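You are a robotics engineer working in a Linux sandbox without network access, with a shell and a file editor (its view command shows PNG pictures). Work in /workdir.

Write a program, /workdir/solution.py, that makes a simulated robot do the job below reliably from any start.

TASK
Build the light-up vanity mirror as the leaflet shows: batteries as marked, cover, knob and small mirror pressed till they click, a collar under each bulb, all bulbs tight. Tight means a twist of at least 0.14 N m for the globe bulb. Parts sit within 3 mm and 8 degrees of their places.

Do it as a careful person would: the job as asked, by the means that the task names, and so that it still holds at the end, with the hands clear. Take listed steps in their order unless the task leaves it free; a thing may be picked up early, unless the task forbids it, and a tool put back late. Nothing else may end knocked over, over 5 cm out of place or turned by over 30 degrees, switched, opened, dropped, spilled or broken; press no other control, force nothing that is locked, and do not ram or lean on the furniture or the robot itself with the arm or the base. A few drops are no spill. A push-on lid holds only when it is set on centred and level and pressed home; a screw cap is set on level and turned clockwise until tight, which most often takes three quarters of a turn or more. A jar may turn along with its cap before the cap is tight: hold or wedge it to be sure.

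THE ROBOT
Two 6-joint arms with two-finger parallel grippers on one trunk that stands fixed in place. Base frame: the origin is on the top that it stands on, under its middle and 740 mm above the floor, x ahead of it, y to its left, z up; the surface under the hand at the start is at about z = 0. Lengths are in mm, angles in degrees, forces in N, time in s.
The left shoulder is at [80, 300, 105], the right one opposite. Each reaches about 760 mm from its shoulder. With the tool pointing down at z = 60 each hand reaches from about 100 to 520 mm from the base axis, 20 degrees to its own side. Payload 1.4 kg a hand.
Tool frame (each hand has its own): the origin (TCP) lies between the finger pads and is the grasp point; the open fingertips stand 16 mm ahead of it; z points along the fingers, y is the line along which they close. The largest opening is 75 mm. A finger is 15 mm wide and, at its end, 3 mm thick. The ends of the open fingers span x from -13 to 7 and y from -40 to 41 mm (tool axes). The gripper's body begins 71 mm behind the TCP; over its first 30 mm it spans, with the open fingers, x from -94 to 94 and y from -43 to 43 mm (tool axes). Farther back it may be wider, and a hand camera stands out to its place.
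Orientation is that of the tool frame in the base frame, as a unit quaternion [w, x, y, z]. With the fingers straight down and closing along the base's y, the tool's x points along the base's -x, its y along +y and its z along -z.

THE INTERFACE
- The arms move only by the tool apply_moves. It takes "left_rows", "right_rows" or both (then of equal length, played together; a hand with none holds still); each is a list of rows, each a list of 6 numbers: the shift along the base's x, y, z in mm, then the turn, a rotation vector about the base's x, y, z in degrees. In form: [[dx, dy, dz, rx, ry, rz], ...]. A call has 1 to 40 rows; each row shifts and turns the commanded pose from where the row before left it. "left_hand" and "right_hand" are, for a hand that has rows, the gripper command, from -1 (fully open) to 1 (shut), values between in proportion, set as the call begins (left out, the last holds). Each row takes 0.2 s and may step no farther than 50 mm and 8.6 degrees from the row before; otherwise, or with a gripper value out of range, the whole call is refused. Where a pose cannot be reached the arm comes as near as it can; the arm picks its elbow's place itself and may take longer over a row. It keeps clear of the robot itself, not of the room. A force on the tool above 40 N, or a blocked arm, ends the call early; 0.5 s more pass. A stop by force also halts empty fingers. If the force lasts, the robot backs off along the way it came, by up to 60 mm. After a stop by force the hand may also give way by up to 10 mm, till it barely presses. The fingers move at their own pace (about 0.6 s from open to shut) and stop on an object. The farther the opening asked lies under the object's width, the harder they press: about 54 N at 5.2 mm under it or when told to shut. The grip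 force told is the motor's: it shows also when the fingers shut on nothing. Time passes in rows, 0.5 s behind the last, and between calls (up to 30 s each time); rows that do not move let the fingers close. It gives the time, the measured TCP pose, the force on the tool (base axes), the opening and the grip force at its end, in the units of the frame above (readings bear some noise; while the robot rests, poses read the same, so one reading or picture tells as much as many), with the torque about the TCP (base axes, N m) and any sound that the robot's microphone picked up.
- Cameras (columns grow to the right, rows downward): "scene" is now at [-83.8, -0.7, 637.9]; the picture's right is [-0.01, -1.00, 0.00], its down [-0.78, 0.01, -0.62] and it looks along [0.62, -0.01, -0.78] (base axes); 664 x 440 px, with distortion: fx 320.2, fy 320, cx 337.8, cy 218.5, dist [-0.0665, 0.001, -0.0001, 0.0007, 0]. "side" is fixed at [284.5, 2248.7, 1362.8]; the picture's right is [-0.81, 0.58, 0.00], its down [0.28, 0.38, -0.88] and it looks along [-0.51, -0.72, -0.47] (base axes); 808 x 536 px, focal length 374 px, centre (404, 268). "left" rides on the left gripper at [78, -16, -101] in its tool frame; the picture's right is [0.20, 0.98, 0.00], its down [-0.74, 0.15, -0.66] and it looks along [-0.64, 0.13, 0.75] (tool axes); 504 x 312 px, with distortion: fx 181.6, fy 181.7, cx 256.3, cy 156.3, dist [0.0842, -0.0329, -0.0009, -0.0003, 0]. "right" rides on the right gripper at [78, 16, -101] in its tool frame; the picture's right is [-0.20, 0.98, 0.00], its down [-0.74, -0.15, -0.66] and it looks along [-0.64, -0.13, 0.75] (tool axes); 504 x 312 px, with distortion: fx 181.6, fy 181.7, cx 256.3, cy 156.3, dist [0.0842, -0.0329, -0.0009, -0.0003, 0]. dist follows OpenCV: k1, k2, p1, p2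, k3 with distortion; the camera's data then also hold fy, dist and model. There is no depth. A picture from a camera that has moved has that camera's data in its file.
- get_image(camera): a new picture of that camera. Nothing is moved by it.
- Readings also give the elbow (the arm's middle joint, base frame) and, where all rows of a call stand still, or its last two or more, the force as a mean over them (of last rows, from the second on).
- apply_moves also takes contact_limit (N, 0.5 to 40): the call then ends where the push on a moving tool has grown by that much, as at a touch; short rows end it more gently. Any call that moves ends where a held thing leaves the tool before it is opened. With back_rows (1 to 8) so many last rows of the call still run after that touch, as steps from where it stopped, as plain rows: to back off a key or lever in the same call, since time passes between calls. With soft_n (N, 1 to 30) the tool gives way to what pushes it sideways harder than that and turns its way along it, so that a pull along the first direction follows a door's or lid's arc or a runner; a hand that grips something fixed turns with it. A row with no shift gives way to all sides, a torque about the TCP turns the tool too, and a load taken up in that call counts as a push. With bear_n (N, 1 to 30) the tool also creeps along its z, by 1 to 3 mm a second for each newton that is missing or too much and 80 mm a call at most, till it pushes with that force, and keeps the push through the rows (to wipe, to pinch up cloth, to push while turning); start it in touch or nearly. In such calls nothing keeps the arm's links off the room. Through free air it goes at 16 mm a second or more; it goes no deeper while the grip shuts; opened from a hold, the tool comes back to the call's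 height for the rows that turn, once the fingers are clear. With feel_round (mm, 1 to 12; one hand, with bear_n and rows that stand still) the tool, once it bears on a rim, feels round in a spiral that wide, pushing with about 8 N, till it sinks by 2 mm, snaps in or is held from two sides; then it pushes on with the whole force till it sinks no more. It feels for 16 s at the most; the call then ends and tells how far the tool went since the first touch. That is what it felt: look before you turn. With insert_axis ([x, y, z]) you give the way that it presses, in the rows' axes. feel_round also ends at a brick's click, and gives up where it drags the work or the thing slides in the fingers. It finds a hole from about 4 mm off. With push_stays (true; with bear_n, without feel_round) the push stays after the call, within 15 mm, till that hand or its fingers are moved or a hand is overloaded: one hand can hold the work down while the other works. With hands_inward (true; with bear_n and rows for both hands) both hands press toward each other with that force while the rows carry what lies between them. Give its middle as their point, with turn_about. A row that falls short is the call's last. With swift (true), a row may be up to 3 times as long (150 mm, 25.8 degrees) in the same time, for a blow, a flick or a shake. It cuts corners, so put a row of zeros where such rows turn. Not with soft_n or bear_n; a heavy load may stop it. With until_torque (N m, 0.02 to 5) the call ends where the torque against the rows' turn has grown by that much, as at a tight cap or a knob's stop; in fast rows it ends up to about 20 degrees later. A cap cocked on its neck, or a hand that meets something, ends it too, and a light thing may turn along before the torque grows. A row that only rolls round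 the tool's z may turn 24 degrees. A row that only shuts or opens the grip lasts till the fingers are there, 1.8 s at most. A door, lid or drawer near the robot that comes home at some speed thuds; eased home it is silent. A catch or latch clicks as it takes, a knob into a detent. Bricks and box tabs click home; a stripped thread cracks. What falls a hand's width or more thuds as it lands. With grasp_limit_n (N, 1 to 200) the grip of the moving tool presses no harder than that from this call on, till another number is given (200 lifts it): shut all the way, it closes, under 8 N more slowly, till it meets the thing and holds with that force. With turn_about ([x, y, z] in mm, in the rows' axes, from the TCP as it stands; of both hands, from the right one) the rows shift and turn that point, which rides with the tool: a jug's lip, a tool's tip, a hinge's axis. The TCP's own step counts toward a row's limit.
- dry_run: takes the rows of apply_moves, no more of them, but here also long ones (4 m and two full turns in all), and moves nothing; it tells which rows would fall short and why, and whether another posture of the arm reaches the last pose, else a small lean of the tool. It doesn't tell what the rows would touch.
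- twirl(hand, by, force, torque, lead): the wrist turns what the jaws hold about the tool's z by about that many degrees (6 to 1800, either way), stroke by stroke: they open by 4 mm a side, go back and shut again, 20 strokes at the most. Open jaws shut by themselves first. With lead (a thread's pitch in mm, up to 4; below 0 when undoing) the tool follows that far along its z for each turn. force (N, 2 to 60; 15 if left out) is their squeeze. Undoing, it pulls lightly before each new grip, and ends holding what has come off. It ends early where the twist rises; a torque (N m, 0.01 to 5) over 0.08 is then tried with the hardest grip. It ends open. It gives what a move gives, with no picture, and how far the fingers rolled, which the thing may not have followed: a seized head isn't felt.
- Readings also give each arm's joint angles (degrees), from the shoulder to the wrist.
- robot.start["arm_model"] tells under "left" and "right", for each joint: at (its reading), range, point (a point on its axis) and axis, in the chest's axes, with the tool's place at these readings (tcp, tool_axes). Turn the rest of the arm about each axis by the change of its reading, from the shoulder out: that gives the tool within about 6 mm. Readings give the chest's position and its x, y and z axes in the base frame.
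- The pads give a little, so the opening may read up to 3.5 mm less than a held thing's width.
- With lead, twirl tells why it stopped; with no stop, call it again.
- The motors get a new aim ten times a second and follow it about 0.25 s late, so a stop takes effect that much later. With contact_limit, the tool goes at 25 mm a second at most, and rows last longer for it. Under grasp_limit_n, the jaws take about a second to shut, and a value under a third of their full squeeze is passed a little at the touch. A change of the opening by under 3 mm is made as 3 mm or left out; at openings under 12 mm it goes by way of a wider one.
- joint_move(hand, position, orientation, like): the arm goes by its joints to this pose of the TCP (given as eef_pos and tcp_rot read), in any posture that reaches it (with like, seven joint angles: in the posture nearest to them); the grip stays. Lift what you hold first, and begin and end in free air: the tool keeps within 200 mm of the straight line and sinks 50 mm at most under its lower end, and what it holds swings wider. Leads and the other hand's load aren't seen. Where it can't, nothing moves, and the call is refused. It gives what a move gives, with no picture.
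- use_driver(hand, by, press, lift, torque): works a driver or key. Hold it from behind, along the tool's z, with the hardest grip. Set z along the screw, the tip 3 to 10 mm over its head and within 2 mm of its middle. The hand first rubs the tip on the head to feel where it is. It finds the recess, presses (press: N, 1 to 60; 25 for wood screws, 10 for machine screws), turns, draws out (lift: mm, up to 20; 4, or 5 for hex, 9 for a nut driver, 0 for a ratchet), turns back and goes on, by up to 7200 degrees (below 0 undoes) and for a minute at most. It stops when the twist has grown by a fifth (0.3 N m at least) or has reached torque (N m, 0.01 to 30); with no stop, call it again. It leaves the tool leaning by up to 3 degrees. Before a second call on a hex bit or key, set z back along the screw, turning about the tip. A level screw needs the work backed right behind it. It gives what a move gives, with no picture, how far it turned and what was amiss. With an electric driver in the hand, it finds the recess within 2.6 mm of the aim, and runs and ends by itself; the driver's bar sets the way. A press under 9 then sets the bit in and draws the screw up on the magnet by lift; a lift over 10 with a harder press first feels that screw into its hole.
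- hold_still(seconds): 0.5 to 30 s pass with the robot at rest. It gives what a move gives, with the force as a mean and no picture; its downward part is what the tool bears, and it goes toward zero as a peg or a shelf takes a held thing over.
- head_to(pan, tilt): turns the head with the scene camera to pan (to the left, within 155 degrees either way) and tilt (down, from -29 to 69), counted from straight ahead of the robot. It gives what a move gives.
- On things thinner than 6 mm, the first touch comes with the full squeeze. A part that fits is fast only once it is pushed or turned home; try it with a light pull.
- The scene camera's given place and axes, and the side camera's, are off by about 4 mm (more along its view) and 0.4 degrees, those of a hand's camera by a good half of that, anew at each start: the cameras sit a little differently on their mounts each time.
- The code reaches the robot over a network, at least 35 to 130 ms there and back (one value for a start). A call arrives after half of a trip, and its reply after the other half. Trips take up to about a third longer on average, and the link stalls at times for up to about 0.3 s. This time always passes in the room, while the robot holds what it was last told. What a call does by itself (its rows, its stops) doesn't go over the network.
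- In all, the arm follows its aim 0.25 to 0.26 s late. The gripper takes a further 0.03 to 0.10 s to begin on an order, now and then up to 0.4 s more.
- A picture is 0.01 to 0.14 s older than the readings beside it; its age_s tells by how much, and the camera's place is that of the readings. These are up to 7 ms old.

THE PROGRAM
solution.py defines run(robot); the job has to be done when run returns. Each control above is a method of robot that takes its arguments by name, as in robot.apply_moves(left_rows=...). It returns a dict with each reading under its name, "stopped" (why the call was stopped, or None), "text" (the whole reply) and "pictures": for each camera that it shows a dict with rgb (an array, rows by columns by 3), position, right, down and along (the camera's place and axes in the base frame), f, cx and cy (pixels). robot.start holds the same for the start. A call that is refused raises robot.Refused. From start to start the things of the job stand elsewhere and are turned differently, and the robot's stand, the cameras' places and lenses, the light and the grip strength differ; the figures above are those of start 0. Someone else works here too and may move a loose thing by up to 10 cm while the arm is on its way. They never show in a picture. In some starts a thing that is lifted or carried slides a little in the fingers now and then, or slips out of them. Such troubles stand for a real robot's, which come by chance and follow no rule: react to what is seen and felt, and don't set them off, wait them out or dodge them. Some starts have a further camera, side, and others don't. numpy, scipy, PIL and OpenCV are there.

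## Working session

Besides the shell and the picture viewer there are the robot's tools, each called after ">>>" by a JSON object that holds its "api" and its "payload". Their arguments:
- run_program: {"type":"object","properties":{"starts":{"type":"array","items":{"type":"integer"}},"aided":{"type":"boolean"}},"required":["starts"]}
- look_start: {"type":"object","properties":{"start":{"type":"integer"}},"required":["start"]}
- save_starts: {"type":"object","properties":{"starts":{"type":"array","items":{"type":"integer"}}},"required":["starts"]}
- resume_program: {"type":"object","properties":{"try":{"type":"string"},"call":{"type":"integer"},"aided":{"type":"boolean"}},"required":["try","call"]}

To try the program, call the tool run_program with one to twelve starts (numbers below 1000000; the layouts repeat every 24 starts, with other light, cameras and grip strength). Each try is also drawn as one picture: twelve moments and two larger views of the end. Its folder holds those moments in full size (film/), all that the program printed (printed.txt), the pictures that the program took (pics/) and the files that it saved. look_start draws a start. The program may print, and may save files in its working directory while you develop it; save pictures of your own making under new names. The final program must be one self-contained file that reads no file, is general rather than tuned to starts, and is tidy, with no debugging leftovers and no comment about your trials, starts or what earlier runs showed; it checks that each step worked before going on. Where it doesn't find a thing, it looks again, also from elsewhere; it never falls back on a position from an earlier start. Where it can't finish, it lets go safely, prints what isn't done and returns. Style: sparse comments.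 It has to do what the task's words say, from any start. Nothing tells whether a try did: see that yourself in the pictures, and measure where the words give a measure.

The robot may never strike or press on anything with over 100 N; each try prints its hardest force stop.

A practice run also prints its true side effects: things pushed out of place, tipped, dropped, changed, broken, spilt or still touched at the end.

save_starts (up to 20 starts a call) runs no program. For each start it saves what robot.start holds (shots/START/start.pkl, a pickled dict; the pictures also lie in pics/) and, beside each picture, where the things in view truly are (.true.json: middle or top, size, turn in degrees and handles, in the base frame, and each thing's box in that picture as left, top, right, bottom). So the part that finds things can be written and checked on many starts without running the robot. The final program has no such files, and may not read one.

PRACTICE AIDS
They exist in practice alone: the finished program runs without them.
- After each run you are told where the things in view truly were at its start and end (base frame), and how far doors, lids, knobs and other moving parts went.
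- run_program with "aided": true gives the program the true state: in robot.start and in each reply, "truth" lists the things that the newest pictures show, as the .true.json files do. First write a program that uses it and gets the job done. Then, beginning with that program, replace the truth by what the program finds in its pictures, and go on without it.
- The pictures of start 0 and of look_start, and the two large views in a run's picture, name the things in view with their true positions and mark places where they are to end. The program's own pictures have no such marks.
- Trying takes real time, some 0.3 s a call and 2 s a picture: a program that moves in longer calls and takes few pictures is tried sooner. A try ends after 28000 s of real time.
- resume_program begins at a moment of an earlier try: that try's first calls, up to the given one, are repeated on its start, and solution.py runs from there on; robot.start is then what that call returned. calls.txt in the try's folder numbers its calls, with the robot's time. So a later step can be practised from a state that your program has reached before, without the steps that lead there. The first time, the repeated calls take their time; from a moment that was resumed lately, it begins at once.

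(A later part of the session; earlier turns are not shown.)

```bash
cd /workdir; cat src/h_hands.py
```

```text
# ------------------------------------------------------- taking and setting down

class Handler(Planner):
    def grip(self, arm, opening, force=200):
        arm.send([arm.command], grasp_limit_n=force, **{f'{arm.name}_hand': 1 - min(75, opening) / 37.5})

    def go(self, arm, T, step=14, **options):
        path = arm.straight(T)
        if arm.margin(path).min() < -3:
            raise Trouble('out of reach')
        return arm.glide(path, step, rest=1, **options)

    def above(self, arm, T, height, lift=away, ease=0):
        """Joint angles as near to this height over T as the arm reaches; ease trades height for margin."""
        heights = np.linspace(height, 10, 16)
        a = arm.solve(np.array([lift(T, h) for h in heights]))
        margin = arm.margin(a)
        if margin.max() < 1:
            raise Trouble('out of reach')
        return a[np.where(margin > 1, heights + ease * np.minimum(margin, 9), 0).argmax()]

    def rise(self, arm, height, lift=away, step=10):
        arm.learn(self.go(arm, arm.tool(self.above(arm, arm.tool(), height, lift)), step))

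    def holds(self, arm):
        return abs(arm.opening - arm.held.grasp.width) < 2.5 + .05 * arm.held.grasp.width

    def weigh(self, arm, view, clear=True):
        """Fit where the held part sits in the hand; it may have slid down or turned between the pads."""
        part, near = arm.held, copy.copy(view)
        if not self.holds(arm):
            raise Trouble(f'the {part.name} slipped out')
        near.T, down = arm.mount(), -arm.tool()[2, :3] * [1, 0, 1]
        ray = unit(part.guess[:3, 3] - near.T[:3, 3])
        spread = np.diag([1, 1.3, 1, 2, part.wobble, 2]) ** 2
        spread[:3, :3] += 1.5 ** 2 * np.outer(ray, ray) + 3 ** 2 * np.outer(down, down)
        fits = [fit_part(part, part.T, [near], part.guess, spread, (4, 3, 2, 2))]
        if clear:
            shifts = np.array([k * down + x * X for k in range(-3, 13) for x in (-2, 0, 2)])
            spins = np.outer([0, 3, -3, 6, -6, 10, -10, 15, -15, 21, -21, 28, -28, 36, -36], Y)
            fits += [fit_part(part, T, [near], pose(part.guess[:3, 3], T[:3, :3]), spread, (3, 2, 2))
                     for T in promising(part, part.guess, near, shifts, spins)]

        def merit(fit):
            step = gap(fit[0], part.guess)
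            return (fit[1] + .3 * colour_scores(part.marks, fit[0][None], [near])[0]
                    - .02 * np.sqrt(step @ np.linalg.solve(spread, step)))
        part.T, part.share = max(fits, key=merit)
        if clear:
            part.guess = part.T

    def spot(self, part, view):
        """Make sure that the part lies about where it was thought to, and follow it."""
        before = part.T
        if view.shows(part.outline(before, view.T[:3, 3])[0]).mean() < .4:
            return
        self.examine(part, [view], (5, 3, 2))
        others = [p for p in self.loose() if p is not part]
        for rival in self.detect(before[:3, 3] + spots((-25, 0, 25), (-25, 0, 25), 0), [view], [type(part)]):
            if rival.score > part.score + .06 and not any(map(rival.overlaps, others)):
                part.T, part.score = rival.T, rival.score
        if part.score < min(.45, .17 + .1 * part.failures):
            self.mislay(part, before)
            raise Trouble(f'the {part.name} is gone')
        twins = part.T @ part.twins
        part.T = twins[np.einsum('kij,ij->k', twins[:, :3, :3], before[:3, :3]).argmax()]
        change = gap(part.T, before)
        if norm(change[:3]) > 16 + 20 * view.vagueness() or norm(change[3:]) > 18:
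            raise Trouble(f'the {part.name} lies otherwise')

    def mislay(self, part, T):
        self.parts.remove(part)
        self.suspects.append(T[:3, 3])

    def pinch(self, arm, part, grasp):
        """Shut on the part, and not on the rails that it may lie between."""
        T = part.T @ grasp.T
        for attempt in range(7):
            self.go(arm, T, 7)
            short = gap(arm.tool(), T)[2]
            if short > 4:
                self.snags.append(T)
                self.go(arm, away(T, short + 5), 6)
                if attempt > 2:
                    break
                T = raised(part.T @ grasp.T, 1.5) @ pose(self.random.uniform(-2.5, 2.5) * Y)
                continue
            self.grip(arm, 0, 8)
            extra = arm.opening - grasp.width
            if -.06 * grasp.width < extra < 2.5:
                return self.grip(arm, 0, part.grip)
            self.grip(arm, grasp.spread)
            if not isinstance(part, Battery):
                break
            T = raised(T, 2 if extra > 0 else -2.5)
            self.go(arm, away(T, 8), 6)
        self.suspects.append(part.T[:3, 3])
        raise Trouble(f'no hold on the {part.name}')

    def pick(self, arm, part, grasp):
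        self.park(self.other(arm))
        arm.resync()
        self.travel(arm, self.above(arm, part.T @ grasp.T, 85, ease=3))
        self.grip(arm, grasp.spread)
        self.spot(part, self.look(arm))
        arm.learn(self.go(arm, arm.tool(self.above(arm, part.T @ grasp.T, 28))))
        self.spot(part, self.look(arm))
        self.pinch(arm, part, grasp)
        part.grasp = grasp
        part.origin, part.T = (part.T, arm.tool()), inv(arm.tool()) @ part.T
        part.T[1, 3] = 0
        part.guess, part.holder, arm.held = part.T, arm, part
        self.rise(arm, 35, raised)
        self.weigh(arm, self.look(arm))

    def let_go(self, arm):
        part = arm.held
        arm.send([arm.aim(arm.angles())] * 2)
        self.grip(arm, arm.opening + 3.5)
        self.grip(arm, arm.opening + 6)
        part.T, part.holder, arm.held = arm.tool() @ part.T, None, None

    def lay(self, arm, goal):
        part = arm.held
        self.travel(arm, self.above(arm, goal @ inv(part.T), 25, raised))
        self.weigh(arm, self.look(arm))
        self.go(arm, raised(goal, -.5) @ inv(part.T), 5)
        self.let_go(arm)
        part.T = goal
        self.rise(arm, 45, step=8)

    def put_back(self, arm):
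        part, (place, tool) = arm.held, arm.held.origin
        lowest = lambda T: (carried(T, part.balls) @ [0, 0, 1, -1]).min()
        self.travel(arm, self.above(arm, tool, 35, raised))
        self.go(arm, raised(tool, lowest(place) - lowest(tool @ part.T) + .5), 5)
        self.let_go(arm)
        self.suspects.append(place[:3, 3])
        self.rise(arm, 45, step=8)

    def drag(self, part):
        """Draw a part that can't be grasped to a handier spot, with the shut fingertips on top of it."""
        arm = self.nearest(part.T)
        if self.face(arm, part.T[:3, 3], (150, 350)):
            self.spot(part, self.look(arm))
        arm, T, shift = self.drag_plan(part)
        self.park(self.other(arm))
        self.suspects += [part.T[:3, 3], part.T[:3, 3] + shift]
        self.grip(arm, 0, 20)
        arm.resync()
        self.travel(arm, self.above(arm, T, 30))
        self.go(arm, raised(T, -1), 6)
        for end in (T, pose(shift) @ T):
            self.go(arm, raised(end, -1), 7, push=-3.5 * Z)
        self.rise(arm, 45)
        self.grip(arm, 60)

    def sight(self, arm, clear=True):
        """Look at the frame and the held part, and note how far off the arm's own idea is."""
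        view = self.look(arm)
        if view.local is None and clear and view.quality[1] > 40:
            self.doubt(4, 1.5)
            if not self.register(view, 5) and not self.register(view, 14):
                raise Trouble('the frame is not where it was')
        if view.local is not None or clear:
            arm.fix = view.T @ inv(arm.tool() @ arm.mount())
        if arm.held:
            self.weigh(arm, view, clear)
        return view

    def seen(self, arm):
        """The held part's pose in the frame's axes."""
        return inv(self.frame()) @ arm.fix @ arm.tool() @ arm.held.T

    def tool_for(self, arm, wanted):
        return inv(arm.fix) @ self.frame() @ wanted @ inv(arm.held.T)

    def peck(self, arm, aim):
        """Hover over the aim, then come down by the shoulder alone so that no other joint slips."""
        miss = np.zeros(3)
        for _ in range(6):
            a = arm.solve(self.tool_for(arm, pose(-.3 * miss - arm.bias) @ aim))
            if arm.margin(a) < -1:
                raise Trouble('out of reach')
            way = self.frame()[:3, :3].T @ jacobian(a)[:3, 1]
            swing = np.eye(6)[1] / -way[2]
            arm.glide([a - 4.5 * swing], 3, rest=1)
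            miss = gap(self.seen(arm), aim)[:3]
            miss, height = miss - way * miss[2] / way[2], miss[2]
            arm.bias = np.clip(arm.bias + .2 * miss, -5, 5)
            if norm(miss) < .9:
                break
        arm.glide([arm.angles() + (height + 7.5) * swing], 2.5, rest=1)

    def depth(self, arm):
        """Look how far the held part's highest end is above its lodging."""
        self.sight(arm, False)
        part, T = arm.held, self.seen(arm)
        return T[2, 3] + part.span * abs(T[2, 0]) - part.lodge

    def sink(self, arm, goal, offset, bias):
        """Follow the part down past the rim; tells whether it is lodged."""
        part = arm.held
        for attempt in range(3):
            self.go(arm, self.tool_for(arm, pose(offset + (part.lodge - part.seat - 2) * Z) @ goal), 3, push=-2 * Z)
            height, T = self.depth(arm) - max(0, bias), self.seen(arm)
            offset, drop = gap(T, goal)[:3] * [1, 1, 0], part.rim - part.lodge
            if not part.stem or norm(offset) > 8 or height > drop - 1.5:
                return height < drop / 2 and norm(offset) < 8
            if height < 2.2 + .4 * attempt and norm(offset) < 4.5:
                return True
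            # The thread's tip is in the socket's mouth, so the globe's offset tells how the bulb leans.
            tip = np.degrees(np.cross(T[:3, 2], unit(offset + part.stem * Z)))
            part.T = part.guess = part.T @ inv(T) @ moved(T, np.r_[0, 0, 0, tip])
            offset = 0 * offset
        return False

    def insert(self, arm, goal):
        """Lower the held part into its seat, trying wherever it most likely is until it passes the rim."""
        part, arm.bias = arm.held, np.zeros(3)
        top = raised(goal, part.rim - part.seat)
        self.travel(arm, self.above(arm, self.frame() @ top @ inv(part.T), 22, raised))
        self.sight(arm)
        arm.learn(self.go(arm, self.tool_for(arm, raised(top, 9)), 6))
        eye = inv(self.frame()) @ self.sight(arm, False).T
        ray, ahead = unit((self.seen(arm) - eye)[:3, 3]), np.cross((self.seen(arm) @ inv(part.T))[:3, 1], Z)
        doubt = 1.7 ** 2 * np.outer(ray, ray) + (part.stem / 22) ** 2 * np.outer(ahead, ahead) + .7 ** 2 * np.eye(3)
        mean, grid = np.zeros(3), spots(*[np.arange(-7, 7.1, .5)] * 2, 0)
        fits = lambda offsets: np.exp(-norm((offsets @ goal[:3, :3])[..., :2] / part.slack, axis=-1) ** 4)
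        near, untried, levels = fits(grid[:, None] - grid), np.ones(len(grid)), []
        for attempt in range(20):
            d = (grid - mean)[:, :2]
            aim = grid[(near @ (untried * (1 + (d @ np.linalg.inv(doubt[:2, :2]) * d).sum(1) / 4) ** -3)).argmax()]
            self.peck(arm, pose(aim + mean[2] * Z) @ top)
            landed = gap(self.seen(arm), top)[:3]
            if landed[2] < np.percentile(levels or [-.5], 70) - 1.5:
                if self.sink(arm, goal, landed * [1, 1, 0], mean[2]):
                    break
                slope = self.seen(arm)[:3, 0]
                if isinstance(part, Cover) and abs(slope[2]) > .025:
                    untried[(grid - landed * [1, 1, 0]) @ slope * np.sign(slope[2]) < 1.5] *= .3
                self.go(arm, self.tool_for(arm, pose(landed * [1, 1, 0] + 5 * Z) @ top), 4)
            else:
                if not levels:
                    gain = doubt[2] / (doubt[2, 2] + .6 ** 2)
                    mean, doubt = gain * np.clip(landed[2], -1.5, 4), doubt - np.outer(gain, doubt[2])
                levels.append(landed[2])
            untried *= (1 - .7 * fits(grid - landed)) * (1 - .3 * fits(grid - aim))
            if attempt % 5 == 4:
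                self.go(arm, self.tool_for(arm, raised(top, 12)), 6)
                arm.resync()
                self.sight(arm)
        else:
            raise Trouble(f'the {part.name} does not go in')
        if self.lean(part, self.seen(arm)) > 9 + part.stem / 8:
            raise Trouble(f'the {part.name} has turned in the fingers')

    def lean(self, part, T):
        return abs(90 - angle(T[:3, 0], Z)) if isinstance(part, Battery) else angle(T[:3, 2], Z)

    def press(self, arm):
        """Push down harder and harder until it clicks."""
        force = 6
        while force < 32 and not arm.clicked:
            force += 4.5
            arm.send([arm.aim(arm.angles(), 0, -f * Z) for f in (force - 2, force, force)])
        arm.send([arm.aim(arm.angles(), 0, -f * Z) for f in (force / 2, 0)])

    def tap(self, arm, part):
        """Press a part with the shut fingertips; tells whether it clicked."""
        spin, tilt = combinations(range(0, 360, 15), (0, 12, -12, 24, -24))
        T = (self.frame() @ pose((*part.place[:2, 3], part.lodge + part.half))
             @ turn(Z, spin) @ turn(Y, tilt) @ DOWN @ pose((-2, 0, -16)))
        cost = self.rate(arm, part, T, 0, 20) + .05 * norm(np.nan_to_num(arm.solve(T)) - arm.angles(), axis=1)
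        arm.clicked = False
        if np.isfinite(cost.min()):
            T = T[cost.argmin()]
            self.grip(arm, 0, 20)
            arm.resync()
            self.travel(arm, self.above(arm, T, 14, raised))
            self.go(arm, raised(T, -2), 4)
            self.press(arm)
            self.rise(arm, 45, raised)
            self.grip(arm, 60)
        return arm.clicked

    def stroke(self, arm, T):
        """Sweep through the poses; gives the twist that the wrist holds at the end."""
        a = arm.solve(inv(arm.fix) @ T)
        if arm.margin(a).min() < -3:
            raise Trouble('out of reach')
        arm.glide(a, rest=1)
        return arm.reply[f'{arm.name}_wrist_torque'][2]

    def screw(self, part):
        """Turn the bulb in until the pinching pads slip at a twist well over the one asked."""
        (merit, G), arm = max(((self.sweep_plan(arm, part), arm) for arm in self.arms), key=lambda o: o[0][0])
        if G is None:
            raise Trouble('no room to turn the bulb')
        poses = lambda count=len(G): self.frame() @ part.sitting() @ G[(len(G) - count) // 2:][:count]
        self.park(self.other(arm))
        arm.resync()
        self.travel(arm, self.above(arm, poses()[0], 50))
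        self.grip(arm, 54)
        self.sight(arm)
        self.go(arm, inv(arm.fix) @ poses()[0], 8)
        idle, force, firm = np.clip(self.stroke(arm, poses()), 0, .08), 19, 0
        while firm < 2 and part.turned < 1.6 * THREAD:
            count = min(len(G), max(8, (THREAD - part.turned) // 5 + 1))
            if count > 8:
                self.sight(arm, False)
            back = norm((inv(arm.fix) @ poses() - arm.tool())[:, :3, :3], axis=(1, 2)).argmin()
            self.stroke(arm, poses()[(len(G) - count) // 2:back + 1][::-1])
            self.grip(arm, 0, force)
            if abs(arm.opening - part.width) > 4:
                raise Trouble('no hold on the bulb')
            part.turned += 5 * (count - 1)
            twist = self.stroke(arm, poses(count)) - idle
            firm = firm + 1 if twist > 1.3 * TIGHT and part.turned > THREAD else 0
            if not firm and part.turned > 1.15 * THREAD:
                force = min(30, 1.1 * force)
            self.grip(arm, 52)
        self.rise(arm, 50, step=8)
        return firm == 2
```

```bash
cd /workdir; cat src/i_job.py
```

```text
# ----------------------------------------------------------------- the job

class Seat:
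    def __init__(self, kind, xy, yaw=0):
        self.kind, self.T = kind, pose((*xy, kind.seat)) @ turn(Z, yaw)
        self.part = self.arm = None

    def done(self):
        return self.part is not None and self.part.fast


class Assembly(Handler):
    def prepare(self):
        views = self.calibrate()
        self.scan(self.cells(), views)
        plus = [('red', sign, spots((-1.5, 0, 1.5), sign * np.array([17, 18.5, 20]), 31)) for sign in (1, -1)]
        ends = colour_scores(plus, self.frame() @ pose([(*xy, 0) for xy in BAYS]), views)
        self.seats = ([Seat(Battery, xy, 90 if end > 0 else -90) for xy, end in zip(BAYS, ends)]
                      + [Seat(Cover, HOLDER, 90), Seat(Knob, SHAFT), Seat(Mirror, PEG)]
                      + [Seat(kind, xy) for kind in (Collar, Bulb) for xy in SOCKETS])

    def choose(self, seat):
        """The next carry for this seat, and whether it ends there."""
        parts, goal = [p for p in self.loose() if isinstance(p, seat.kind)], self.frame() @ seat.T
        if not parts:
            self.search_all()
            raise Trouble(f'no {seat.kind.name} was in sight')
        for part in parts:
            part.T = self.grounded(part)
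        price = lambda plan: plan.cost + 12 * plan.part.failures + 150 * max(0, .5 - plan.part.score)
        direct = min((self.direct_plan(p, p.T, goal) for p in parts), key=price)
        parts.sort(key=lambda p: norm((p.T - goal)[:3, 3]) + 200 * p.failures - 500 * p.score)
        if direct.cost > 36 or direct.part.failures > 1:
            for part in parts:
                relay = self.relay_plan(part, goal)
                if price(relay) + 4 < price(direct):
                    return relay, False
        if direct.grasp is None:
            for part in parts:
                part.failures += 1
            if parts[0].failures > 1:
                self.drag(parts[0])
            raise Trouble(f'no {seat.kind.name} could be taken')
        return direct, True

    def search_all(self):
        """Look the mat over again, and the table round it every second time."""
        self.searches, self.surveyed = self.searches + 1, False
        self.scan(self.cells(True, 0 if self.searches % 2 else 225))

    def confirm(self, arm, part):
        """Look whether the part is in its seat, from other sides too before denying it."""
        for attempt in range(3):
            if not attempt or self.face(arm, part.T[:3, 3] + self.random.normal(0, 10, 3), (150, 260), 45):
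                view = self.sight(arm, False)
                T, share = fit_part(type(part)(part.T), part.T, [view], part.T, (2, 2, 1.5, 4, 4, 4), (4, 2, 2))
                miss, ray = gap(T, part.T)[:3], unit(T[:3, 3] - view.T[:3, 3])
                if share > .33 and norm(miss - .6 * ray * (ray @ miss)) < 3 and self.lean(part, T) < 8:
                    return True
        return False

    def fit(self, plan, seat):
        arm, part = plan.arm, plan.part
        before = self.frame()
        self.pick(arm, part, plan.grasp)
        goal, arm.clicked = inv(before) @ self.adapted(plan, before @ seat.T @ part.alike()), False
        for _ in range(3):
            self.insert(arm, goal)
            if part.clicks and norm(part.T[:3, 3]) < 30:
                self.press(arm)
            if arm.clicked or not part.clicks or self.depth(arm) < (part.rim - part.lodge) / 2 + 1:
                break
            self.rise(arm, 25, raised)
        else:
            raise Trouble(f'the {part.name} does not stay in')
        self.let_go(arm)
        seat.part, seat.arm, part.place, part.fast, part.turned = part, arm, goal, arm.clicked, 0
        part.T = self.frame() @ part.sitting()
        self.doubt(.4, .15)
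        self.rise(arm, 45, step=8)

    def secure(self, seat):
        """Press or turn the part home, unless it has clicked; what stays loose is taken up anew."""
        arm, part = seat.arm, seat.part
        there = part.fast or self.confirm(arm, part)
        if there and not part.fast:
            if isinstance(part, Bulb):
                part.fast = self.screw(part)
            else:
                part.fast = not part.clicks or self.tap(arm, part) or self.tap(arm, part)
        if part.fast:
            return
        if part.turned > THREAD and there:
            part.turned = THREAD
        else:
            seat.part, part.place = None, None
            part.failures += 1
            self.suspects += [] if there else [part.T[:3, 3]]
        raise Trouble(f'the {part.name} is not home')

    def free_hands(self):
        """Lift the hands, and put back what they hold."""
        for arm in self.arms:
            part = arm.held
            if part and not self.holds(arm):
                arm.held = None
                self.mislay(part, arm.tool())
            elif not part and arm.tool()[2, 3] < 140:
                self.grip(arm, arm.opening + 12)
            if arm.tool()[2, 3] < 140:
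                with contextlib.suppress(Trouble):
                    self.rise(arm, 45, raised)
            arm.resync()
            if arm.held:
                self.put_back(arm)

    def reframe(self):
        middle, near = self.frame()[:3, 3] + 30 * Z, self.nearest(self.frame())
        for arm in (near, self.other(near)) * 2:
            if self.face(arm, middle + self.random.normal(0, 20, 3), (300, 420), 50):
                view = self.snap(arm)
                if self.register(view) or self.find_frame(view):
                    return
        raise Trouble('the mirror frame is not to be seen')

    def recover(self):
        self.free_hands()
        self.reframe()
        if self.suspects:
            cells = self.cells(True)
            near = norm(cells[:, None, :2] - np.array(self.suspects)[:, :2], axis=2).min(1) < 150
            if near.any():
                self.scan(cells[near])
            self.suspects = []

    def fill(self, seat):
        shaken, troubles, self.searches = False, 0, 0
        for _ in range(24):
            plan = None
            try:
                if shaken:
                    self.recover()
                    if troubles % 5 == 0 and not seat.part:
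                        self.search_all()
                shaken = False
                if seat.part:
                    return self.secure(seat)
                plan, final = self.choose(seat)
                if final:
                    self.fit(plan, seat)
                else:
                    self.pick(plan.arm, plan.part, plan.grasp)
                    self.lay(plan.arm, self.adapted(plan, plan.goal @ plan.part.twins[::3]))
            except (Trouble, self.robot.Refused) as trouble:
                print(f'trying again: {trouble}')
                shaken, troubles = True, troubles + 1
                if plan:
                    plan.part.failures += 1
        raise Trouble(f'the {seat.kind.name} could not be fitted')

    def persist(self, step):
        for attempt in range(4):
            try:
                if attempt:
                    self.free_hands()
                return step()
            except (Trouble, self.robot.Refused) as trouble:
                print(f'trying again: {trouble}')
        raise Trouble('the robot is stuck')

    def finish(self):
        self.free_hands()
        for arm in self.arms:
            self.park(arm)


def run(robot):
    job = Assembly(robot)
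    try:
        job.persist(job.unfold)
        job.persist(job.prepare)
        for seat in job.seats:
            job.fill(seat)
        print('the mirror is built')
    except Trouble as trouble:
        missing = ', '.join(seat.kind.name for seat in job.seats if not seat.done())
        print(f'{trouble}; not fitted: {missing or "any part"}')
    with contextlib.suppress(Trouble):
        job.persist(job.finish)
```

```bash
cd /workdir; cat src/c_room.py src/d_sight.py
```

```text
# ------------------------------------------------------- shapes and clearance

class Solid:
    """A box, or with two sizes an upright cylinder, rounded outward by pad."""

    def __init__(self, T, half, pad=0, floor=False, profile=None):
        self.T, self.half, self.pad, self.floor = T, np.array(half, float), pad, floor
        self.reach, self.profile = norm(self.half) + pad, profile

    def distance(self, points):
        p = (points - self.T[:3, 3]) @ self.T[:3, :3]
        if len(self.half) == 2:
            p = np.stack([np.hypot(p[..., 0], p[..., 1]), p[..., 2]], -1)
        q = abs(p) - self.half
        return norm(np.maximum(q, 0), axis=-1) + np.minimum(q.max(-1), 0) - self.pad

    def outline(self, eye):
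        """Points, tangents and outward normals of the silhouette seen from eye."""
        e = (eye - self.T[:3, 3]) @ self.T[:3, :3]
        if not self.half.any():
            out, k = circle(36) @ along(e, e)[:3, :3].T, self.pad / norm(e)
            rows = [(self.pad * (k * unit(e) + np.sqrt(1 - k * k) * out), np.cross(out, unit(e)), out)]
        elif len(self.half) == 2:
            rows, out = [], circle(int(self.half[0] + 14))
            corners = np.vstack([self.profile[0] * [0, 1], self.profile, self.profile[-1] * [0, 1]])
            normals = unit(np.diff(corners, axis=0)[:, ::-1] * [1, -1])
            for (r, z), (r2, z2), n, m in zip(corners[1:], corners[2:], normals, normals[1:]):
                sight = np.c_[out @ e - r, np.full(len(out), e[2] - z)]
                o = out[(sight @ n > 0) != (sight @ m > 0)]
                rows.append((r * o + z * Z, np.cross(o, Z), unit((n + m)[0] * o + (n + m)[1] * Z)))
                lean = m[0] * r - m[1] * (e[2] - z)
                for s in (1, -1) if abs(lean) < m[0] * norm(e[:2]) else ():
                    o = turn(Z, heading(e) + s * np.degrees(np.arccos(lean / m[0] / norm(e[:2]))))[:3, 0]
                    run, count = (r2 - r) * o + (z2 - z) * Z, int(abs(z2 - z) / 3) + 1
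                    p = r * o + z * Z + np.outer((np.arange(count) + .5) / count, run)
                    rows.append((p, 0 * p + unit(run), 0 * p + m[0] * o + m[1] * Z))
        else:
            rows = []
            for (i, j, k), s, t in itertools.product(((0, 1, 2), (1, 2, 0), (2, 0, 1)), (1, -1), (1, -1)):
                if (s * e[j] > self.half[j]) != (t * e[k] > self.half[k]):
                    out, run = s * np.eye(3)[j] + t * np.eye(3)[k], np.eye(3)[i]
                    p = out * self.half + np.linspace(-run, run, int(self.half[i] / 4) + 4) * (self.half[i] - 2)
                    n = unit(np.cross(run, e - out * self.half))
                    n *= np.sign(n @ out)
                    rows.append((p + self.pad * n, 0 * p + run, 0 * p + n))
        p, tangents, outward = map(np.vstack, zip(*rows))
        return apply(self.T, p), tangents @ self.T[:3, :3].T, outward @ self.T[:3, :3].T


def lathed(*profile, T=np.eye(4)):
    """A round solid from its radii and heights, bottom first."""
    profile = np.array(profile, float)
    middle = (profile[0, 1] + profile[-1, 1]) / 2
    return Solid(T @ pose(middle * Z), (profile[:, 0].max(), profile[-1, 1] - middle), profile=profile - [0, middle])


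def beads(a, b, radius, count):
    return np.c_[np.linspace(a, b, count), np.full(count, radius)]


def finger_balls():
    rows = []
    for z, thick, count in ((14, 2, 3), (9, 2.6, 4), (2, 3.6, 5), (-7, 5.5, 6), (-17, 9, 6),
                            (-29, 14, 5), (-43, 20, 4), (-58, 24, 5)):
        r, back = max(2, thick / 2), np.interp(z, [-55, -40, 16], [-94, -58, -3])
        rows.append(beads((7 - r, thick / 2, z), (back + r, thick / 2, z), r, count))
    return np.vstack(rows)


FINGER = finger_balls()
PALM = np.vstack([beads((-78, y, -80), (-8, y, -80), 17, 3) for y in (-26, 0, 26)]
                 + [beads((-44, 0, -115), (-44, 0, -165), 32, 2)])


def hand_balls(arm, opening):
    side = FINGER + [0, opening / 2, 0, 0]
    lens = arm.given_mount[:3, 3] - 20 * arm.given_mount[:3, 2]
    return np.vstack([side, side * [1, -1, 1, 1], PALM, np.r_[lens, 19]])


def carried(T, balls):
    centres = apply(T, balls[:, :3])
    return np.concatenate([centres, np.broadcast_to(balls[:, 3:], centres.shape[:-1] + (1,))], -1)


LINK_BALLS = [(1, beads((0, 0, 150), (0, 0, 264), 44, 3)), (2, beads((30, 0, 55), (245, 0, 60), 40, 5)),
              (3, beads((20, 0, 0), (74, 0, 65), 40, 2))]


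def body_balls(arm, a, hand):
    F = arm.base() @ links(a)
    return np.concatenate([carried(F[..., i, :, :], b) for i, b in LINK_BALLS + [(6, hand)]], -2)


def inner_room(a, hand):
    """How much nearer the hand may come to the arm's own upper link."""
    F = links(a)
    p = apply(inv(F[..., 1, :, :]) @ F[..., 6, :, :], hand[:, :3])
    p[..., 2] -= np.clip(p[..., 2], 0, 264)
    return (norm(p, axis=-1) - hand[:, 3]).min(-1) - 48


def clearance(balls, solids, table=True):
    """The least distance, for each set of balls, from the table and the solids."""
    centres, radii = balls[..., :3], balls[..., 3]
    least = np.minimum(centres[..., 2] - radii, 45) if table else np.full(radii.shape, 45.)
    for solid in solids:
        near = ((centres - solid.T[:3, 3]) ** 2).sum(-1) < (solid.reach + radii + least) ** 2
        least[near] = np.minimum(least[near], solid.distance(centres[near]) - radii[near])
    return least.min(-1)


# ------------------------------------------------- the kit, in the frame's axes

BOARD_TOP, RACK_TOP, FRAME_TOP, SOCKET_TOP = 8, 29, 30, 50
SOCKETS = [(x, y) for x in (97, 26, -45) for y in (138, -138)]
RACK_HOLES = [(x, y) for x in (-95, -10, 75) for y in (240, -240)]
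BAYS = [(-100, y) for y in (-28, 32, 92)]
PEG, SHAFT, HOLDER = (-22, -62), (-100, -115), (-100, 32)
THREAD, TIGHT = 1080, .14


def frame_solids(frame):
    return ([Solid(frame @ pose((0, 0, 19)), (131, 170, 11), floor=True),
             Solid(frame @ pose((26.4, 0, 30)), (94, 108, 2.3), floor=True),
             Solid(frame @ pose((*PEG, 36)), (5, 6)), Solid(frame @ pose((*SHAFT, 35)), (3, 5))]
            + [Solid(frame @ pose((-100, y, 35)), (10.5, 12, 6)) for y in (-58, 2, 62, 122)]
            + [Solid(frame @ pose((*xy, 40)), (12, 10)) for xy in SOCKETS])


def board_solids(board):
    leaflet = board @ pose((248, 0, 140)) @ turn(Y, 36.1)
    return ([Solid(board @ pose((105, 0, 4)), (250, 440, 4), floor=True),
             Solid(leaflet @ pose((60, 0, 0)), (61, 211, 165)),
             Solid(board @ pose((880, 0, 0)), (500, 2000, 2000))]
            + [Solid(board @ pose((-10, y, 18.5)), (111, 18, 10.5)) for y in (240, -240)])


def support(board, frame, points):
    """The height of what a thing at these points would rest on."""
    b, f = abs(apply(inv(board @ pose((105, 0, 0))), points)), abs(apply(inv(frame), points))
    height = np.where((b[..., 0] < 250) & (b[..., 1] < 440), BOARD_TOP, 0.)
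    return np.where((f[..., 0] < 131) & (f[..., 1] < 170), FRAME_TOP, height)


# ---------------------------------------------------------------- pictures

def sample(image, uv):
    flat = np.nan_to_num(uv, nan=-9).reshape(-1, 2).astype(np.float32)
    count = len(flat)
    grid = np.resize(flat, (count // 512 + 1, 512, 2))
    values = cv2.remap(image, grid, None, cv2.INTER_LINEAR)
    return values.reshape(-1, *image.shape[2:])[:count].reshape(uv.shape[:-1] + image.shape[2:])


class View:
    """A picture of a hand camera with its pose, and what blocks its sight."""

    def __init__(self, arm, rgb, T):
        self.arm, self.T, self.local, self.quality = arm, T, None, (0, 0, 0)
        self.state, self.opening = arm.state(), arm.opening
        self.rgb = cv2.GaussianBlur(rgb.astype(np.float32), (0, 0), .6)
        self.depth = np.zeros(rgb.shape[:2], np.float32)
        self.depth[2:-2, 2:-2] = 5000
        self.maps = {}

    def vagueness(self):
        return stretch(self.state[0]) * (self.local is None)

    def project(self, points, T=None):
        T = self.T if T is None else T
        return self.image_of((points - T[:3, 3]) @ T[:3, :3])

    def image_of(self, p):
        fx, fy, cx, cy, (k1, k2, p1, p2, _) = self.arm.lens
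        z = np.maximum(p[..., 2], 1e-3)
        x, y = p[..., 0] / z, p[..., 1] / z
        r = x * x + y * y
        g = np.where(r < 2.7, 1 + k1 * r + k2 * r * r, 9)
        uv = np.stack([fx * (x * g + 2 * p1 * x * y + p2 * (r + 2 * x * x)) + cx,
                       fy * (y * g + p1 * (r + 2 * y * y) + 2 * p2 * x * y) + cy], -1)
        return np.clip(uv, -999, 1999)

    def block(self, groups):
        """Hide what lies behind each group of balls."""
        around = circle(10)
        for balls in groups:
            p = (balls[:, :3] - self.T[:3, 3]) @ self.T[:3, :3]
            seen = (p[:, 2] > balls[:, 3]) & (p[:, 2] > .45 * norm(p, axis=1))
            if not seen.any():
                continue
            p, radii = p[seen], balls[seen, 3]
            u = unit(np.cross(p, [.01, 1, 0]))
            rim = around[:, :1, None] * u + around[:, 1:2, None] * unit(np.cross(p, u))
            rim = p + rim * radii[:, None] * 1.1
            rim[..., 2] = np.maximum(rim[..., 2], norm(rim[..., :2], axis=-1) / 1.64)
            mask = np.zeros(self.depth.shape, np.uint8)
            hull = cv2.convexHull(self.image_of(rim).reshape(-1, 2).round().astype(np.int32))
            cv2.fillConvexPoly(mask, hull, 1)
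            self.depth[mask > 0] = np.minimum(self.depth[mask > 0], norm(p, axis=1).min())

    def shows(self, points, uv=None):
        uv = self.project(points) if uv is None else uv
        column = np.clip(uv[..., 0] + .5, 0, self.depth.shape[1] - 1).astype(int)
        row = np.clip(uv[..., 1] + .5, 0, self.depth.shape[0] - 1).astype(int)
        return self.depth[row, column] > norm(points - self.T[:3, 3], axis=-1)

    def map(self, name):
        if name not in self.maps:
            self.maps[name] = COLOURS[name](*np.moveaxis(self.rgb / self.arm.white + .04, 2, 0)).astype(np.float32)
        return self.maps[name]

    def edges(self, points, tangents, outward, colour, kind, reach):
        """Search across each point for a rise (1), a fall (-1), either (0) or a line (2)."""
        uv = self.project(points)
        t = self.project(points + .5 * tangents) - uv
        n = unit(t[:, ::-1] * [-1, 1])
        n *= np.sign(((self.project(points + .5 * outward) - uv) * n).sum(1))[:, None]
        steps = np.arange(-reach - 2, reach + 2.01, .5)
        line = uv[:, None] + steps[:, None] * n[:, None]
        values = sample(self.map(colour), line)
        rise = values[:, 5:-3] - values[:, 3:-5]
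        if kind == 2:
            left, right = values[:, :-8], values[:, 8:]
            strength = values[:, 4:-4] - np.maximum(left, right) / 2 - (left + right) / 4
        else:
            strength = kind * rise if kind else norm(rise, axis=-1)
        steps = steps[4:-4]
        strength = strength * self.shows(points[:, None], line[:, 4:-4])
        inner = strength[:, 1:-1]
        crest = inner * (inner >= strength[:, :-2]) * (inner >= strength[:, 2:])
        best = (crest * np.exp(-.5 * (steps[1:-1] / reach) ** 2)).argmax(1) + 1
        a, b, c = (strength[np.arange(len(uv)), best + k] for k in (-1, 0, 1))
        found = uv + (steps[best] + (a - c) / 4 / np.minimum(a - 2 * b + c, -1e-6))[:, None] * n
        shown = self.shows(points, uv + 1.5 * n) & self.shows(points, uv - 1.5 * n)
        return found, n, np.where(shown & (b >= a) & (b >= c), b, 0), shown


def exposure(g):
    return np.percentile(g[::4, ::4], 90)


COLOURS = {
    'light': lambda r, g, b: (r + g + b) / 3 / exposure(g),
    'tones': lambda r, g, b: np.dstack([(r + g + b) / 3, 2 * (r - g), 1.5 * (g - b)]) / exposure(g),
    'warm': lambda r, g, b: np.log(np.sqrt(r * g) / b),
    'gold': lambda r, g, b: np.clip(np.log(g / b) / .35 - .3, 0, 1),
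    'pink': lambda r, g, b: np.clip((np.log(r / g) - .9 * np.log(g / b)) / .11 - .4, 0, 1),
    'red': lambda r, g, b: np.clip(np.log(r / g) / .6, 0, 1),
    'blue': lambda r, g, b: np.clip(np.log(b / r) / .4 - .3, 0, 1),
    'white': lambda r, g, b: (np.clip(g / exposure(g) / .2 - 2.2, 0, 1)
                              * np.clip(2 - np.hypot(np.log(r / g), np.log(g / b)) / .12, 0, 1)),
    'slope': lambda r, g, b: np.dstack(np.gradient(cv2.GaussianBlur((r + g + b) / 3 / exposure(g), (0, 0), .7))[::-1]),
}


def hand_groups(arm, opening):
    """The hand as a few convex pieces, a little enlarged."""
    z = FINGER[:, 2]
    groups = [PALM[:9] + [0, 0, 0, 4]]
    for flip in (1, -1):
        side = (FINGER + [0, opening / 2, 0, 2]) * [1, flip, 1, 1]
        groups += [side[z > -10], side[z < -5]]
    return groups


def finger_edges(opening):
    z, back = np.linspace(14, -22, 19), np.linspace(13, -22, 12)
    lines = [(np.c_[7 + 0 * z, np.interp(z, [-22, -10, 0, 8, 14], [11.2, 6.7, 5, 3.6, 2.4]), z], (.3, 1, 0)),
             (np.c_[np.interp(back, [-22, 0, 13], [-32.7, -17.8, -6.7]), 0 * back, back], -Y),
             (np.linspace((5, 0, 15.5), (-1, 0, 15.5), 5), -Y)]
    rows = [((p + opening / 2 * Y) * flip, unit(np.gradient(p, axis=0)) * flip, 0 * p + np.multiply(out, flip))
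            for p, out in lines for flip in ([1, 1, 1], [1, -1, 1])]
    return map(np.vstack, zip(*rows))


def solve_pose(residuals, count, information, mean, scale, rounds=4):
    """Robust Gauss-Newton with a Gaussian prior; gives the values and what the data told."""
    x = np.zeros(count)
    for _ in range(rounds):
        r = residuals(x)
        J = np.array([residuals(x + .01 * e) - r for e in np.eye(count)]).T / .01
        weight = 1 / (1 + (r / scale) ** 2) / (.15 + scale ** 2)
        told = J.T @ (weight[:, None] * J)
        x = x + np.linalg.solve(told + information, information @ (mean - x) - J.T @ (weight * r))
    return x, told, residuals(x)


# --------------------------------------------------- the frame as a landmark

def frame_lines():
    def run(a, b, outward, count):
        return np.linspace(a, b, count), np.tile(outward, (count, 1))

    holes = [(np.add((*xy, SOCKET_TOP), 7.05 * circle(14)), circle(14)) for xy in SOCKETS]
    floor = [run((x + s * 6.8, y - 8, 31), (x + s * 6.8, y + 12, 31), s * X, 4)
             for x, y in BAYS for s in (1, -1)]
    rim = ([run((x, -100, 32.3), (x, 100, 32.3), X, 24) for x in (-66.3, 119.1)]
           + [run((-60, y, 32.3), (115, y, 32.3), Y, 22) for y in (-106.4, 106.4)])
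    sides = ([run((130 * s, -160, 29.3), (130 * s, 160, 29.3), s * X, 24) for s in (1, -1)]
             + [run((-120, 169 * s, 29.3), (120, 169 * s, 29.3), s * Y, 20) for s in (1, -1)])
    return [(*map(np.vstack, zip(*lines)), colour, kind, least) for lines, colour, kind, least in
            ((holes + floor, 'light', 1, .06), (rim, 'warm', 2, .03), (sides, 'light', -1, .05))]


def frame_probes():
    dark = [(*xy, 50) for xy in SOCKETS] * 3 + [(-100, y, 31) for y in range(-60, 130, 10)]
    white = ([(x, y, 30) for x in (-75, -9, 62, 122) for y in (-160, -138, -118, 118, 138, 160)]
             + [(x, y, 30) for x in (-122, -79) for y in range(-160, 161, 20)]
             + [p for xy in SOCKETS for p in np.add((*xy, 50), 10 * circle(4))])
    grey = [(x, y, 15) for x in range(-120, 121, 30) for y in (-184, 184)]
    return np.array(dark + white + grey, float), np.repeat([-1.5, 1, -.5], [len(dark), len(white), len(grey)])


FRAME_LINES, (PROBES, PROBE_TONES) = frame_lines(), frame_probes()


def probe_scores(view, p, blur):
    """How well the frame's dark and light spots, given in camera axes, match the picture."""
    uv = view.image_of(p)
    seen = view.shows(view.T[:3, 3] + norm(p, axis=-1)[..., None] * Z, uv)
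    tones = sample(np.log(cv2.GaussianBlur(view.map('light'), (0, 0), blur) + .1), uv)
    count = seen.sum(-1, keepdims=True) + 1e-6
    a, b = ((v - (v * seen).sum(-1, keepdims=True) / count) * seen for v in (tones, PROBE_TONES))
    match = (a * b).sum(-1) / np.sqrt((a * a + .01 * seen).sum(-1) * (b * b).sum(-1) + 1e-9)
    return match * np.minimum(1, count[:, 0] / 70) ** .5


def fit_frame(view, frame, guess, spread, reaches):
    """Move the view's camera, within the given covariance, onto the frame's edges."""
    information = np.linalg.inv(spread)
    for reach in reaches:
        data, shown_count = [], 0
        for points, outward, colour, kind, least in FRAME_LINES:
            points, outward = apply(frame, points), outward @ frame[:3, :3].T
            found, n, strength, shown = view.edges(points, np.cross(outward, Z), outward, colour, kind, reach)
            if kind == -1:
                shown &= ((view.T[:3, 3] - points) * outward).sum(1) < -10
            good = shown & (strength > least)
            data.append((points[good], found[good], n[good]))
            shown_count += shown.sum()
        points, found, n = map(np.vstack, zip(*data))
        residuals = lambda x: ((view.project(points, moved(view.T, x)) - found) * n).sum(1)
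        x, told, r = solve_pose(residuals, 6, information, gap(guess, view.T), reach / 7, 3)
        view.T = moved(view.T, x)
    return told, (abs(r) < .5).sum(), shown_count
```

```bash
cd /workdir; cat src/e_parts.py src/e_pfind.py
```

```text
# ------------------------------------------------------------------- parts

DOWN = pose(R=np.diag([-1, 1, -1]))


Grasp = collections.namedtuple('Grasp', 'T cost width spread')


def combinations(*ranges):
    return np.array(list(itertools.product(*ranges)), float).T


def ring_of(radius, ball, count):
    return np.c_[radius * circle(count), np.full(count, ball)]


def spots(xs, ys, z):
    return combinations(xs, ys, [z]).T


class Part:
    """T is the pose in the room, or in the tool while held; place is the pose on the frame once fitted.

    seat, lodge and rim are the heights of its middle when home, set in loosely, and first touching.
    """
    turns = np.arange(0, 360, 15)
    tilts = np.array([0, 10, -10, 20, -20, 30, -30, 38, -38, 45, -45])
    grip, count, rings, yaws, wobble, stem, span = 45, 1, (), (0,), 5, 0, 0
    clicks, slack, tips, twins = True, (1, 1), 2.8, turn(Z, range(0, 360, 2))

    def __init__(self, T):
        self.T, self.holder, self.place, self.score, self.failures = T, None, None, 1, 0
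        self.turned, self.fast = 0, False

    def sitting(self):
        """The pose on the frame as far as it has been pressed or turned home."""
        return raised(self.place, (self.lodge - self.seat) * max(0, 1 - self.turned / THREAD - self.fast))

    def solids(self, T=None):
        T = self.T if T is None else T
        return [Solid(T @ s.T, s.half, s.pad, profile=s.profile) for s in self.shape]

    def outline(self, T, eye):
        solids, rows = self.solids(T), []
        for solid in solids:
            p, tangents, outward = solid.outline(eye)
            ray = p + unit(eye - p) * np.arange(-12, 46, 4)[:, None, None]
            clear = np.all([(s.distance(ray) > -.5).all(0) for s in solids if s is not solid] + [p[:, 0] < np.inf], 0)
            rows.append((p[clear], tangents[clear], outward[clear]))
        out, axis = circle(24) @ solids[0].T[:3, :3].T, solids[0].T[:3, 2]
        for radius, height in self.rings:
            p = T[:3, 3] + radius * out + height * axis
            ray = p + unit(eye - p) * np.arange(3, 40, 4)[:, None, None]
            clear = np.all([(s.distance(ray) > .6).all(0) for s in solids], 0)
            rows.append((p[clear], np.cross(out, axis)[clear], unit(out + axis * np.sign(height))[clear]))
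        return tuple(map(np.vstack, zip(*rows)))

    def spheres(self, tool):
        return carried(tool @ self.T if self.holder else self.T, self.balls)

    def overlaps(self, other):
        return clearance(self.spheres(None), other.solids(), False) < -5

    def alike(self):
        """The turns that leave the part looking the same."""
        return turn(Z, self.turns)

    def rests(self):
        """The ways to lie on a level spot."""
        return pose(self.half * Z) @ turn(Z, [yaw for yaw in self.yaws if yaw % 30 == 0])

    def pinches(self, width, spins, places=(0,), leans=(0,), extra=0):
        spin, tilt, place, lean = combinations(spins, self.tilts, places, leans)
        height = self.tips - self.half + 6 * np.cos(np.radians(tilt)) + 5 * abs(np.sin(np.radians(tilt)))
        G = (pose(np.outer(place, X)) @ turn(X, lean) @ turn(Z, spin) @ pose(np.outer(height, Z))
             @ turn(Y, tilt) @ DOWN @ pose((-2, 0, -10)))
        cost = extra + .012 * tilt ** 2 + .03 * lean ** 2 + .4 * abs(place)
        return [Grasp(G, cost, width, min(75, width + 20)), Grasp(G, cost + 7, width, width + 11)]

    def grasps(self, final):
        """Families of tool poses in the part's axes; some do only for moving it elsewhere."""
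        return self.pinches(self.width, self.turns)


class Battery(Part):
    """Lies along x, with the plus end ahead."""
    name, width, half, seat, lodge, rim = 'battery', 14, 7, 37, 41, 49
    count, yaws, span, slack, tips, twins = 3, range(0, 360, 15), 24, (.8, 2), 5, turn(X, range(-40, 41, 2))
    shape, rings = [lathed((7, -24.6), (7, 23.8), T=turn(Y, 90))], [(7, -24.6), (7, 11), (7, 23.8)]
    balls = beads((-19, 0, 0), (19, 0, 0), 7, 6)
    marks = [('blue', .7, spots((-21, -13, -3, 7.5), (-1, 1), 6)), ('gold', .3, spots((14.5, 21), (-1, 1), 6)),
             ('blue', -.5, spots((-18, -6, 6, 20), (-13, 13), 0)), ('blue', -.3, spots((-29, 14.5), (0,), 6))]

    def alike(self):
        return turn(X, [0, 10, -10, 20, -20, 30, -30])

    def grasps(self, final):
        across = self.pinches(self.width, (0, 180), leans=(0, 10, -10, 20, -20))
        return across if final else across + self.pinches(49.5, (90, 270), extra=10)


class Cover(Part):
    name, width, half, seat, lodge, rim = 'cover', 30, 10, 40, 43, 53
    turns, slack, tips, twins = np.array([0, 180]), (.8, 1.4), 6, turn(Z, [0, 180])
    yaws, span, shape = range(0, 180, 5), 97, [Solid(pose(), (97.3, 13.8, 9), 1)]
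    balls = np.vstack([beads((-89, y, 0), (89, y, 0), 10, 14) for y in (5, -5)])
    marks = [('pink', 1, spots(np.linspace(-92, 92, 9), (-8, 8), 8)),
             ('pink', -.8, spots(np.linspace(-80, 80, 5), (-29, 29), 2)), ('pink', -.2, spots((-110, 110), (0,), 2))]

    def grasps(self, final):
        """The camera should see the end on its own side, which tells the place along the cover best."""
        families = self.pinches(self.width, self.turns, (0, 15, -15, 34, -34, 60, -60, 85, -85))
        ends = apply(inv(families[0].T), [(98, 0, 10), (-98, 0, 10)])[..., 0].max(1)
        return [family._replace(cost=family.cost + final * (22 * (ends > 68) - 12)) for family in families]


class Knob(Part):
    name, width, half, seat, lodge, rim = 'knob', 26, 8, 39, 41, 48
    shape, balls = [lathed((12.4, -8), (12.4, 8))], ring_of(5, 8, 6)
    marks = [('gold', 1, np.vstack([8 * circle(8), 3 * circle(3)]) + 4 * Z), ('gold', -.9, 22 * circle(12))]


class Mirror(Part):
    name, width, half, seat, lodge, rim = 'small mirror', 56, 7, 40, 42, 49
    shape, balls, rings = [lathed((28, -7), (28, 5.8), (24.5, 7))], ring_of(21, 7, 14), [(24.5, 7)]
    marks = [('pink', 1.3, 26.8 * circle(20) + 5 * Z), ('pink', -1, 15 * circle(8) + 7 * Z),
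             ('pink', -.7, 38 * circle(12))]


class Collar(Part):
    name, width, half, seat, lodge, rim = 'collar', 44, 9, 39, 39, 59
    count, clicks, balls = 6, False, ring_of(13, 9, 10)
    shape, rings = [lathed((20.8, -9), (21.8, -4), (21.8, 2), (18.7, 9))], [(11.4, 9), (18.7, 9)]
    marks = [('gold', 1, 17.5 * circle(14) + 7 * Z), ('gold', -.6, 32 * circle(12))]


class Bulb(Part):
    """The origin is the globe's middle, and the thread points down its z."""
    name, width, half, seat, lodge, rim = 'bulb', 40, 20, 78, 86, 93.5
    count, clicks, wobble, stem = 6, False, 2.5, 43
    shape = [Solid(pose(), (0, 0, 0), 20), lathed((12.2, -28), (13.2, -27), (13.2, -14)),
             lathed((2.5, -45.5), (6.5, -41.5), (6.5, -28))]
    balls = np.array([[0, 0, 0, 20], [0, 0, -20, 12], [0, 0, -33, 7], [0, 0, -39, 7.]])
    marks = [('white', 1, np.vstack([9 * circle(6), [(0, 0, 9), (0, 0, -9), (0, 0, -22)]]))]

    def grasps(self, final):
        def family(tilts, skews, station, depth, cost, width, spread):
            spin, tilt, skew = combinations(self.turns, tilts, skews)
            G = (pose(-station * Z) @ turn(Z, spin) @ turn(Y, tilt) @ DOWN @ turn(Z, skew)
                 @ pose((depth / 6 - 2.5, 0, depth - 16)))
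            return Grasp(G, cost + .1 * abs(skew) + final * np.clip(.7 * (tilt + 25), 0, 30), width, spread)

        if final:
            tilts = range(-60, 61, 5)
            return [family(tilts, [0], 0, 12, 0, 40, 60), family(tilts, [0], 0, 7, 7, 40, 50)]
        tilts = [sign * t for t in (0, 30, 47, 60, 74, 88, 102, 116, 130) for sign in (1, -1)]
        return [family(tilts, [0], 0, 12, 0, 40, 60), family(tilts[4:12], (0, 25, -25), 0, 5.5, 7, 40, 49),
                family(tilts[4:12], [0], 36, 4, 12, 13.8, 24)]

    def rests(self):
        return pose(self.half * Z) @ turn(Z, np.arange(0, 360, 30)) @ turn(Y, 73.5)


KINDS = (Battery, Cover, Mirror, Collar, Knob, Bulb)


# ------------------------------------------------------------ finding parts

def sharpness(view, centres):
    sight = view.T[:3, 3] - centres
    return np.minimum(2, (300 / norm(sight, axis=-1)) ** 2) * np.clip(unit(sight)[..., 2], .05, 1)


def pooled(views, centres, measure):
    """The mean over the views of a score, each weighted by how well it shows the spot."""
    total, weights = np.zeros(len(centres)), np.full(len(centres), .06)
    for view in views:
        weight = sharpness(view, centres)
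        uv = view.project(centres)
        some = (weight > .12) & (uv > -30).all(1) & (uv < np.add(view.depth.shape[::-1], 30)).all(1)
        if some.any():
            score, share = measure(view, some)
            weight = weight[some] * np.clip(2 * share - .7, 0, 1)
            total[some] += weight * score
            weights[some] += weight
    return total / weights


def colour_scores(marks, T, views):
    def measure(view, some):
        score, share = 0, 1
        for colour, weight, points in marks:
            p = apply(T[some], points)
            uv = view.project(p)
            seen = view.shows(p, uv)
            score = score + weight * (sample(view.map(colour), uv) * seen).sum(1) / (seen.sum(1) + 1e-6)
            share = np.minimum(share, seen.mean(1) + .2 * (weight < 0))
        return score, share
    return pooled(views, T[:, :3, 3], measure)


def slope_scores(view, p, outward):
    """How well the picture's slopes run across the outlines p."""
    uv = view.project(p)
    n = unit(view.project(p + outward) - uv)
    g, seen = sample(view.map('slope'), uv), view.shows(p, uv)
    across = (abs((g * n).sum(-1)) - abs(g[..., 0] * n[..., 1] - g[..., 1] * n[..., 0])) / (norm(g, axis=-1) + .015)
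    return (across * seen).sum(-1) / (seen.sum(-1) + 1e-6), seen.mean(-1)


def globe_scores(centres, views):
    def measure(view, some):
        sight = unit(centres[some] - view.T[:3, 3])[:, None]
        u = unit(np.cross(sight, [1, .1, 0]))
        out = circle(18)[:, :1] * u + circle(18)[:, 1:2] * np.cross(sight, u)
        return slope_scores(view, centres[some, None] + 20 * out, out)
    return pooled(views, centres, measure)


def peaks(scores, centres, apart, count, least):
    scores, found = scores.copy(), []
    while len(found) < count and len(scores) and scores.max() > least:
        found.append(scores.argmax())
        scores[norm(centres - centres[found[-1]], axis=1) < apart] = -9
    return found


def neck_poses(centre, views):
    """The likeliest ways for a bulb's neck to point from a globe at centre."""
    ways = [(yaw, tilt) for yaw in range(0, 360, 10) for tilt in (74, 60)] + [(0, 0)] * int(centre[2] > 45)
    T = np.array([pose(centre) @ turn(Z, yaw) @ turn(Y, tilt) for yaw, tilt in ways])
    stations = np.array([(-19, 12), (-23, 12), (-27, 12), (-33, 6.8), (-37, 6.8), (-41, 6.8)])

    def measure(view, some):
        axis, sight = T[some, :3, 2], unit(centre - view.T[:3, 3])
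        side = unit(np.cross(axis, sight))[:, None]
        out = np.concatenate([side * s + 0 * stations[:, :1] for s in (1, -1)], 1)
        p = centre + np.tile(axis[:, None] * stations[:, :1], (1, 2, 1)) + out * np.tile(stations[:, 1:], (2, 1))
        open_air = norm(np.cross(p - centre, sight), axis=-1) > 22
        each, seen = slope_scores(view, p[..., None, :], out[..., None, :])
        return (each * open_air + .25 * ~open_air).mean(1), seen.mean(1)

    score = (pooled(views, T[:, :3, 3], measure)
             + .4 * colour_scores([('white', 1, spots((-6, 0, 6), (-6, 6), -24))], T, views))
    return T[peaks(score, T[:, :3, 2], .7, 3, score.max() - .3)]


def fit_part(part, T, views, mean, spread, reaches):
    """Fit the outline to the views; gives the pose and the share of the outline that is found."""
    information = np.diag([10.] * 7)
    information[:6, :6] = np.linalg.inv(spread if np.ndim(spread) == 2 else np.diag(spread) ** 2)
    for reach in reaches:
        data = []
        for view in views:
            p, tangents, outward = part.outline(T, view.T[:3, 3])
            found, n, strength, shown = view.edges(p, tangents, outward, 'tones', 0, reach)
            good = strength > .022
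            data.append((view, apply(inv(T), p[good]), found[good], n[good], shown.sum()))

        def residuals(x):
            S = moved(T, x[:6])
            return np.concatenate([((v.project(apply(S, p)) - found) * n).sum(1) + x[6] for v, p, found, n, _ in data])

        x, told, r = solve_pose(residuals, 7, information, np.r_[gap(mean, T), 0], reach / 4, 2)
        T = moved(T, x[:6])
    return T, (abs(r) < .7).sum() * (1 + part.stem / 160) / (sum(d[4] + part.stem / 2 for d in data) + 8)


def promising(part, T, view, shifts, spins):
    """Those shifts and turns of T whose outlines follow the picture's slopes best."""
    starts = []
    for spin in spins:
        S = moved(T, np.r_[0, 0, 0, spin])
        p, _, outward = part.outline(S, view.T[:3, 3])
        score, seen = slope_scores(view, p + shifts[:, None], outward)
        score = score * (seen > .2) + .3 * colour_scores(part.marks, pose(shifts) @ S, [view]) - .002 * norm(spin)
        starts += [(score[i], pose(shifts[i]) @ S) for i in peaks(score, shifts, 2.5, 3, 0)]
    return [S for _, S in sorted(starts, key=lambda start: -start[0])[:14]]


def best_views(part, T, views, count):
    rim = apply(T, part.balls[:, :3])
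    worth = [sharpness(v, T[:3, 3]) * v.shows(np.vstack([rim + 9 * d for d in (X, -X, Y, -Y)])).mean() ** 2 for v in views]
    return [views[i] for i in np.argsort(worth)[::-1][:count] if worth[i] > .08]
```

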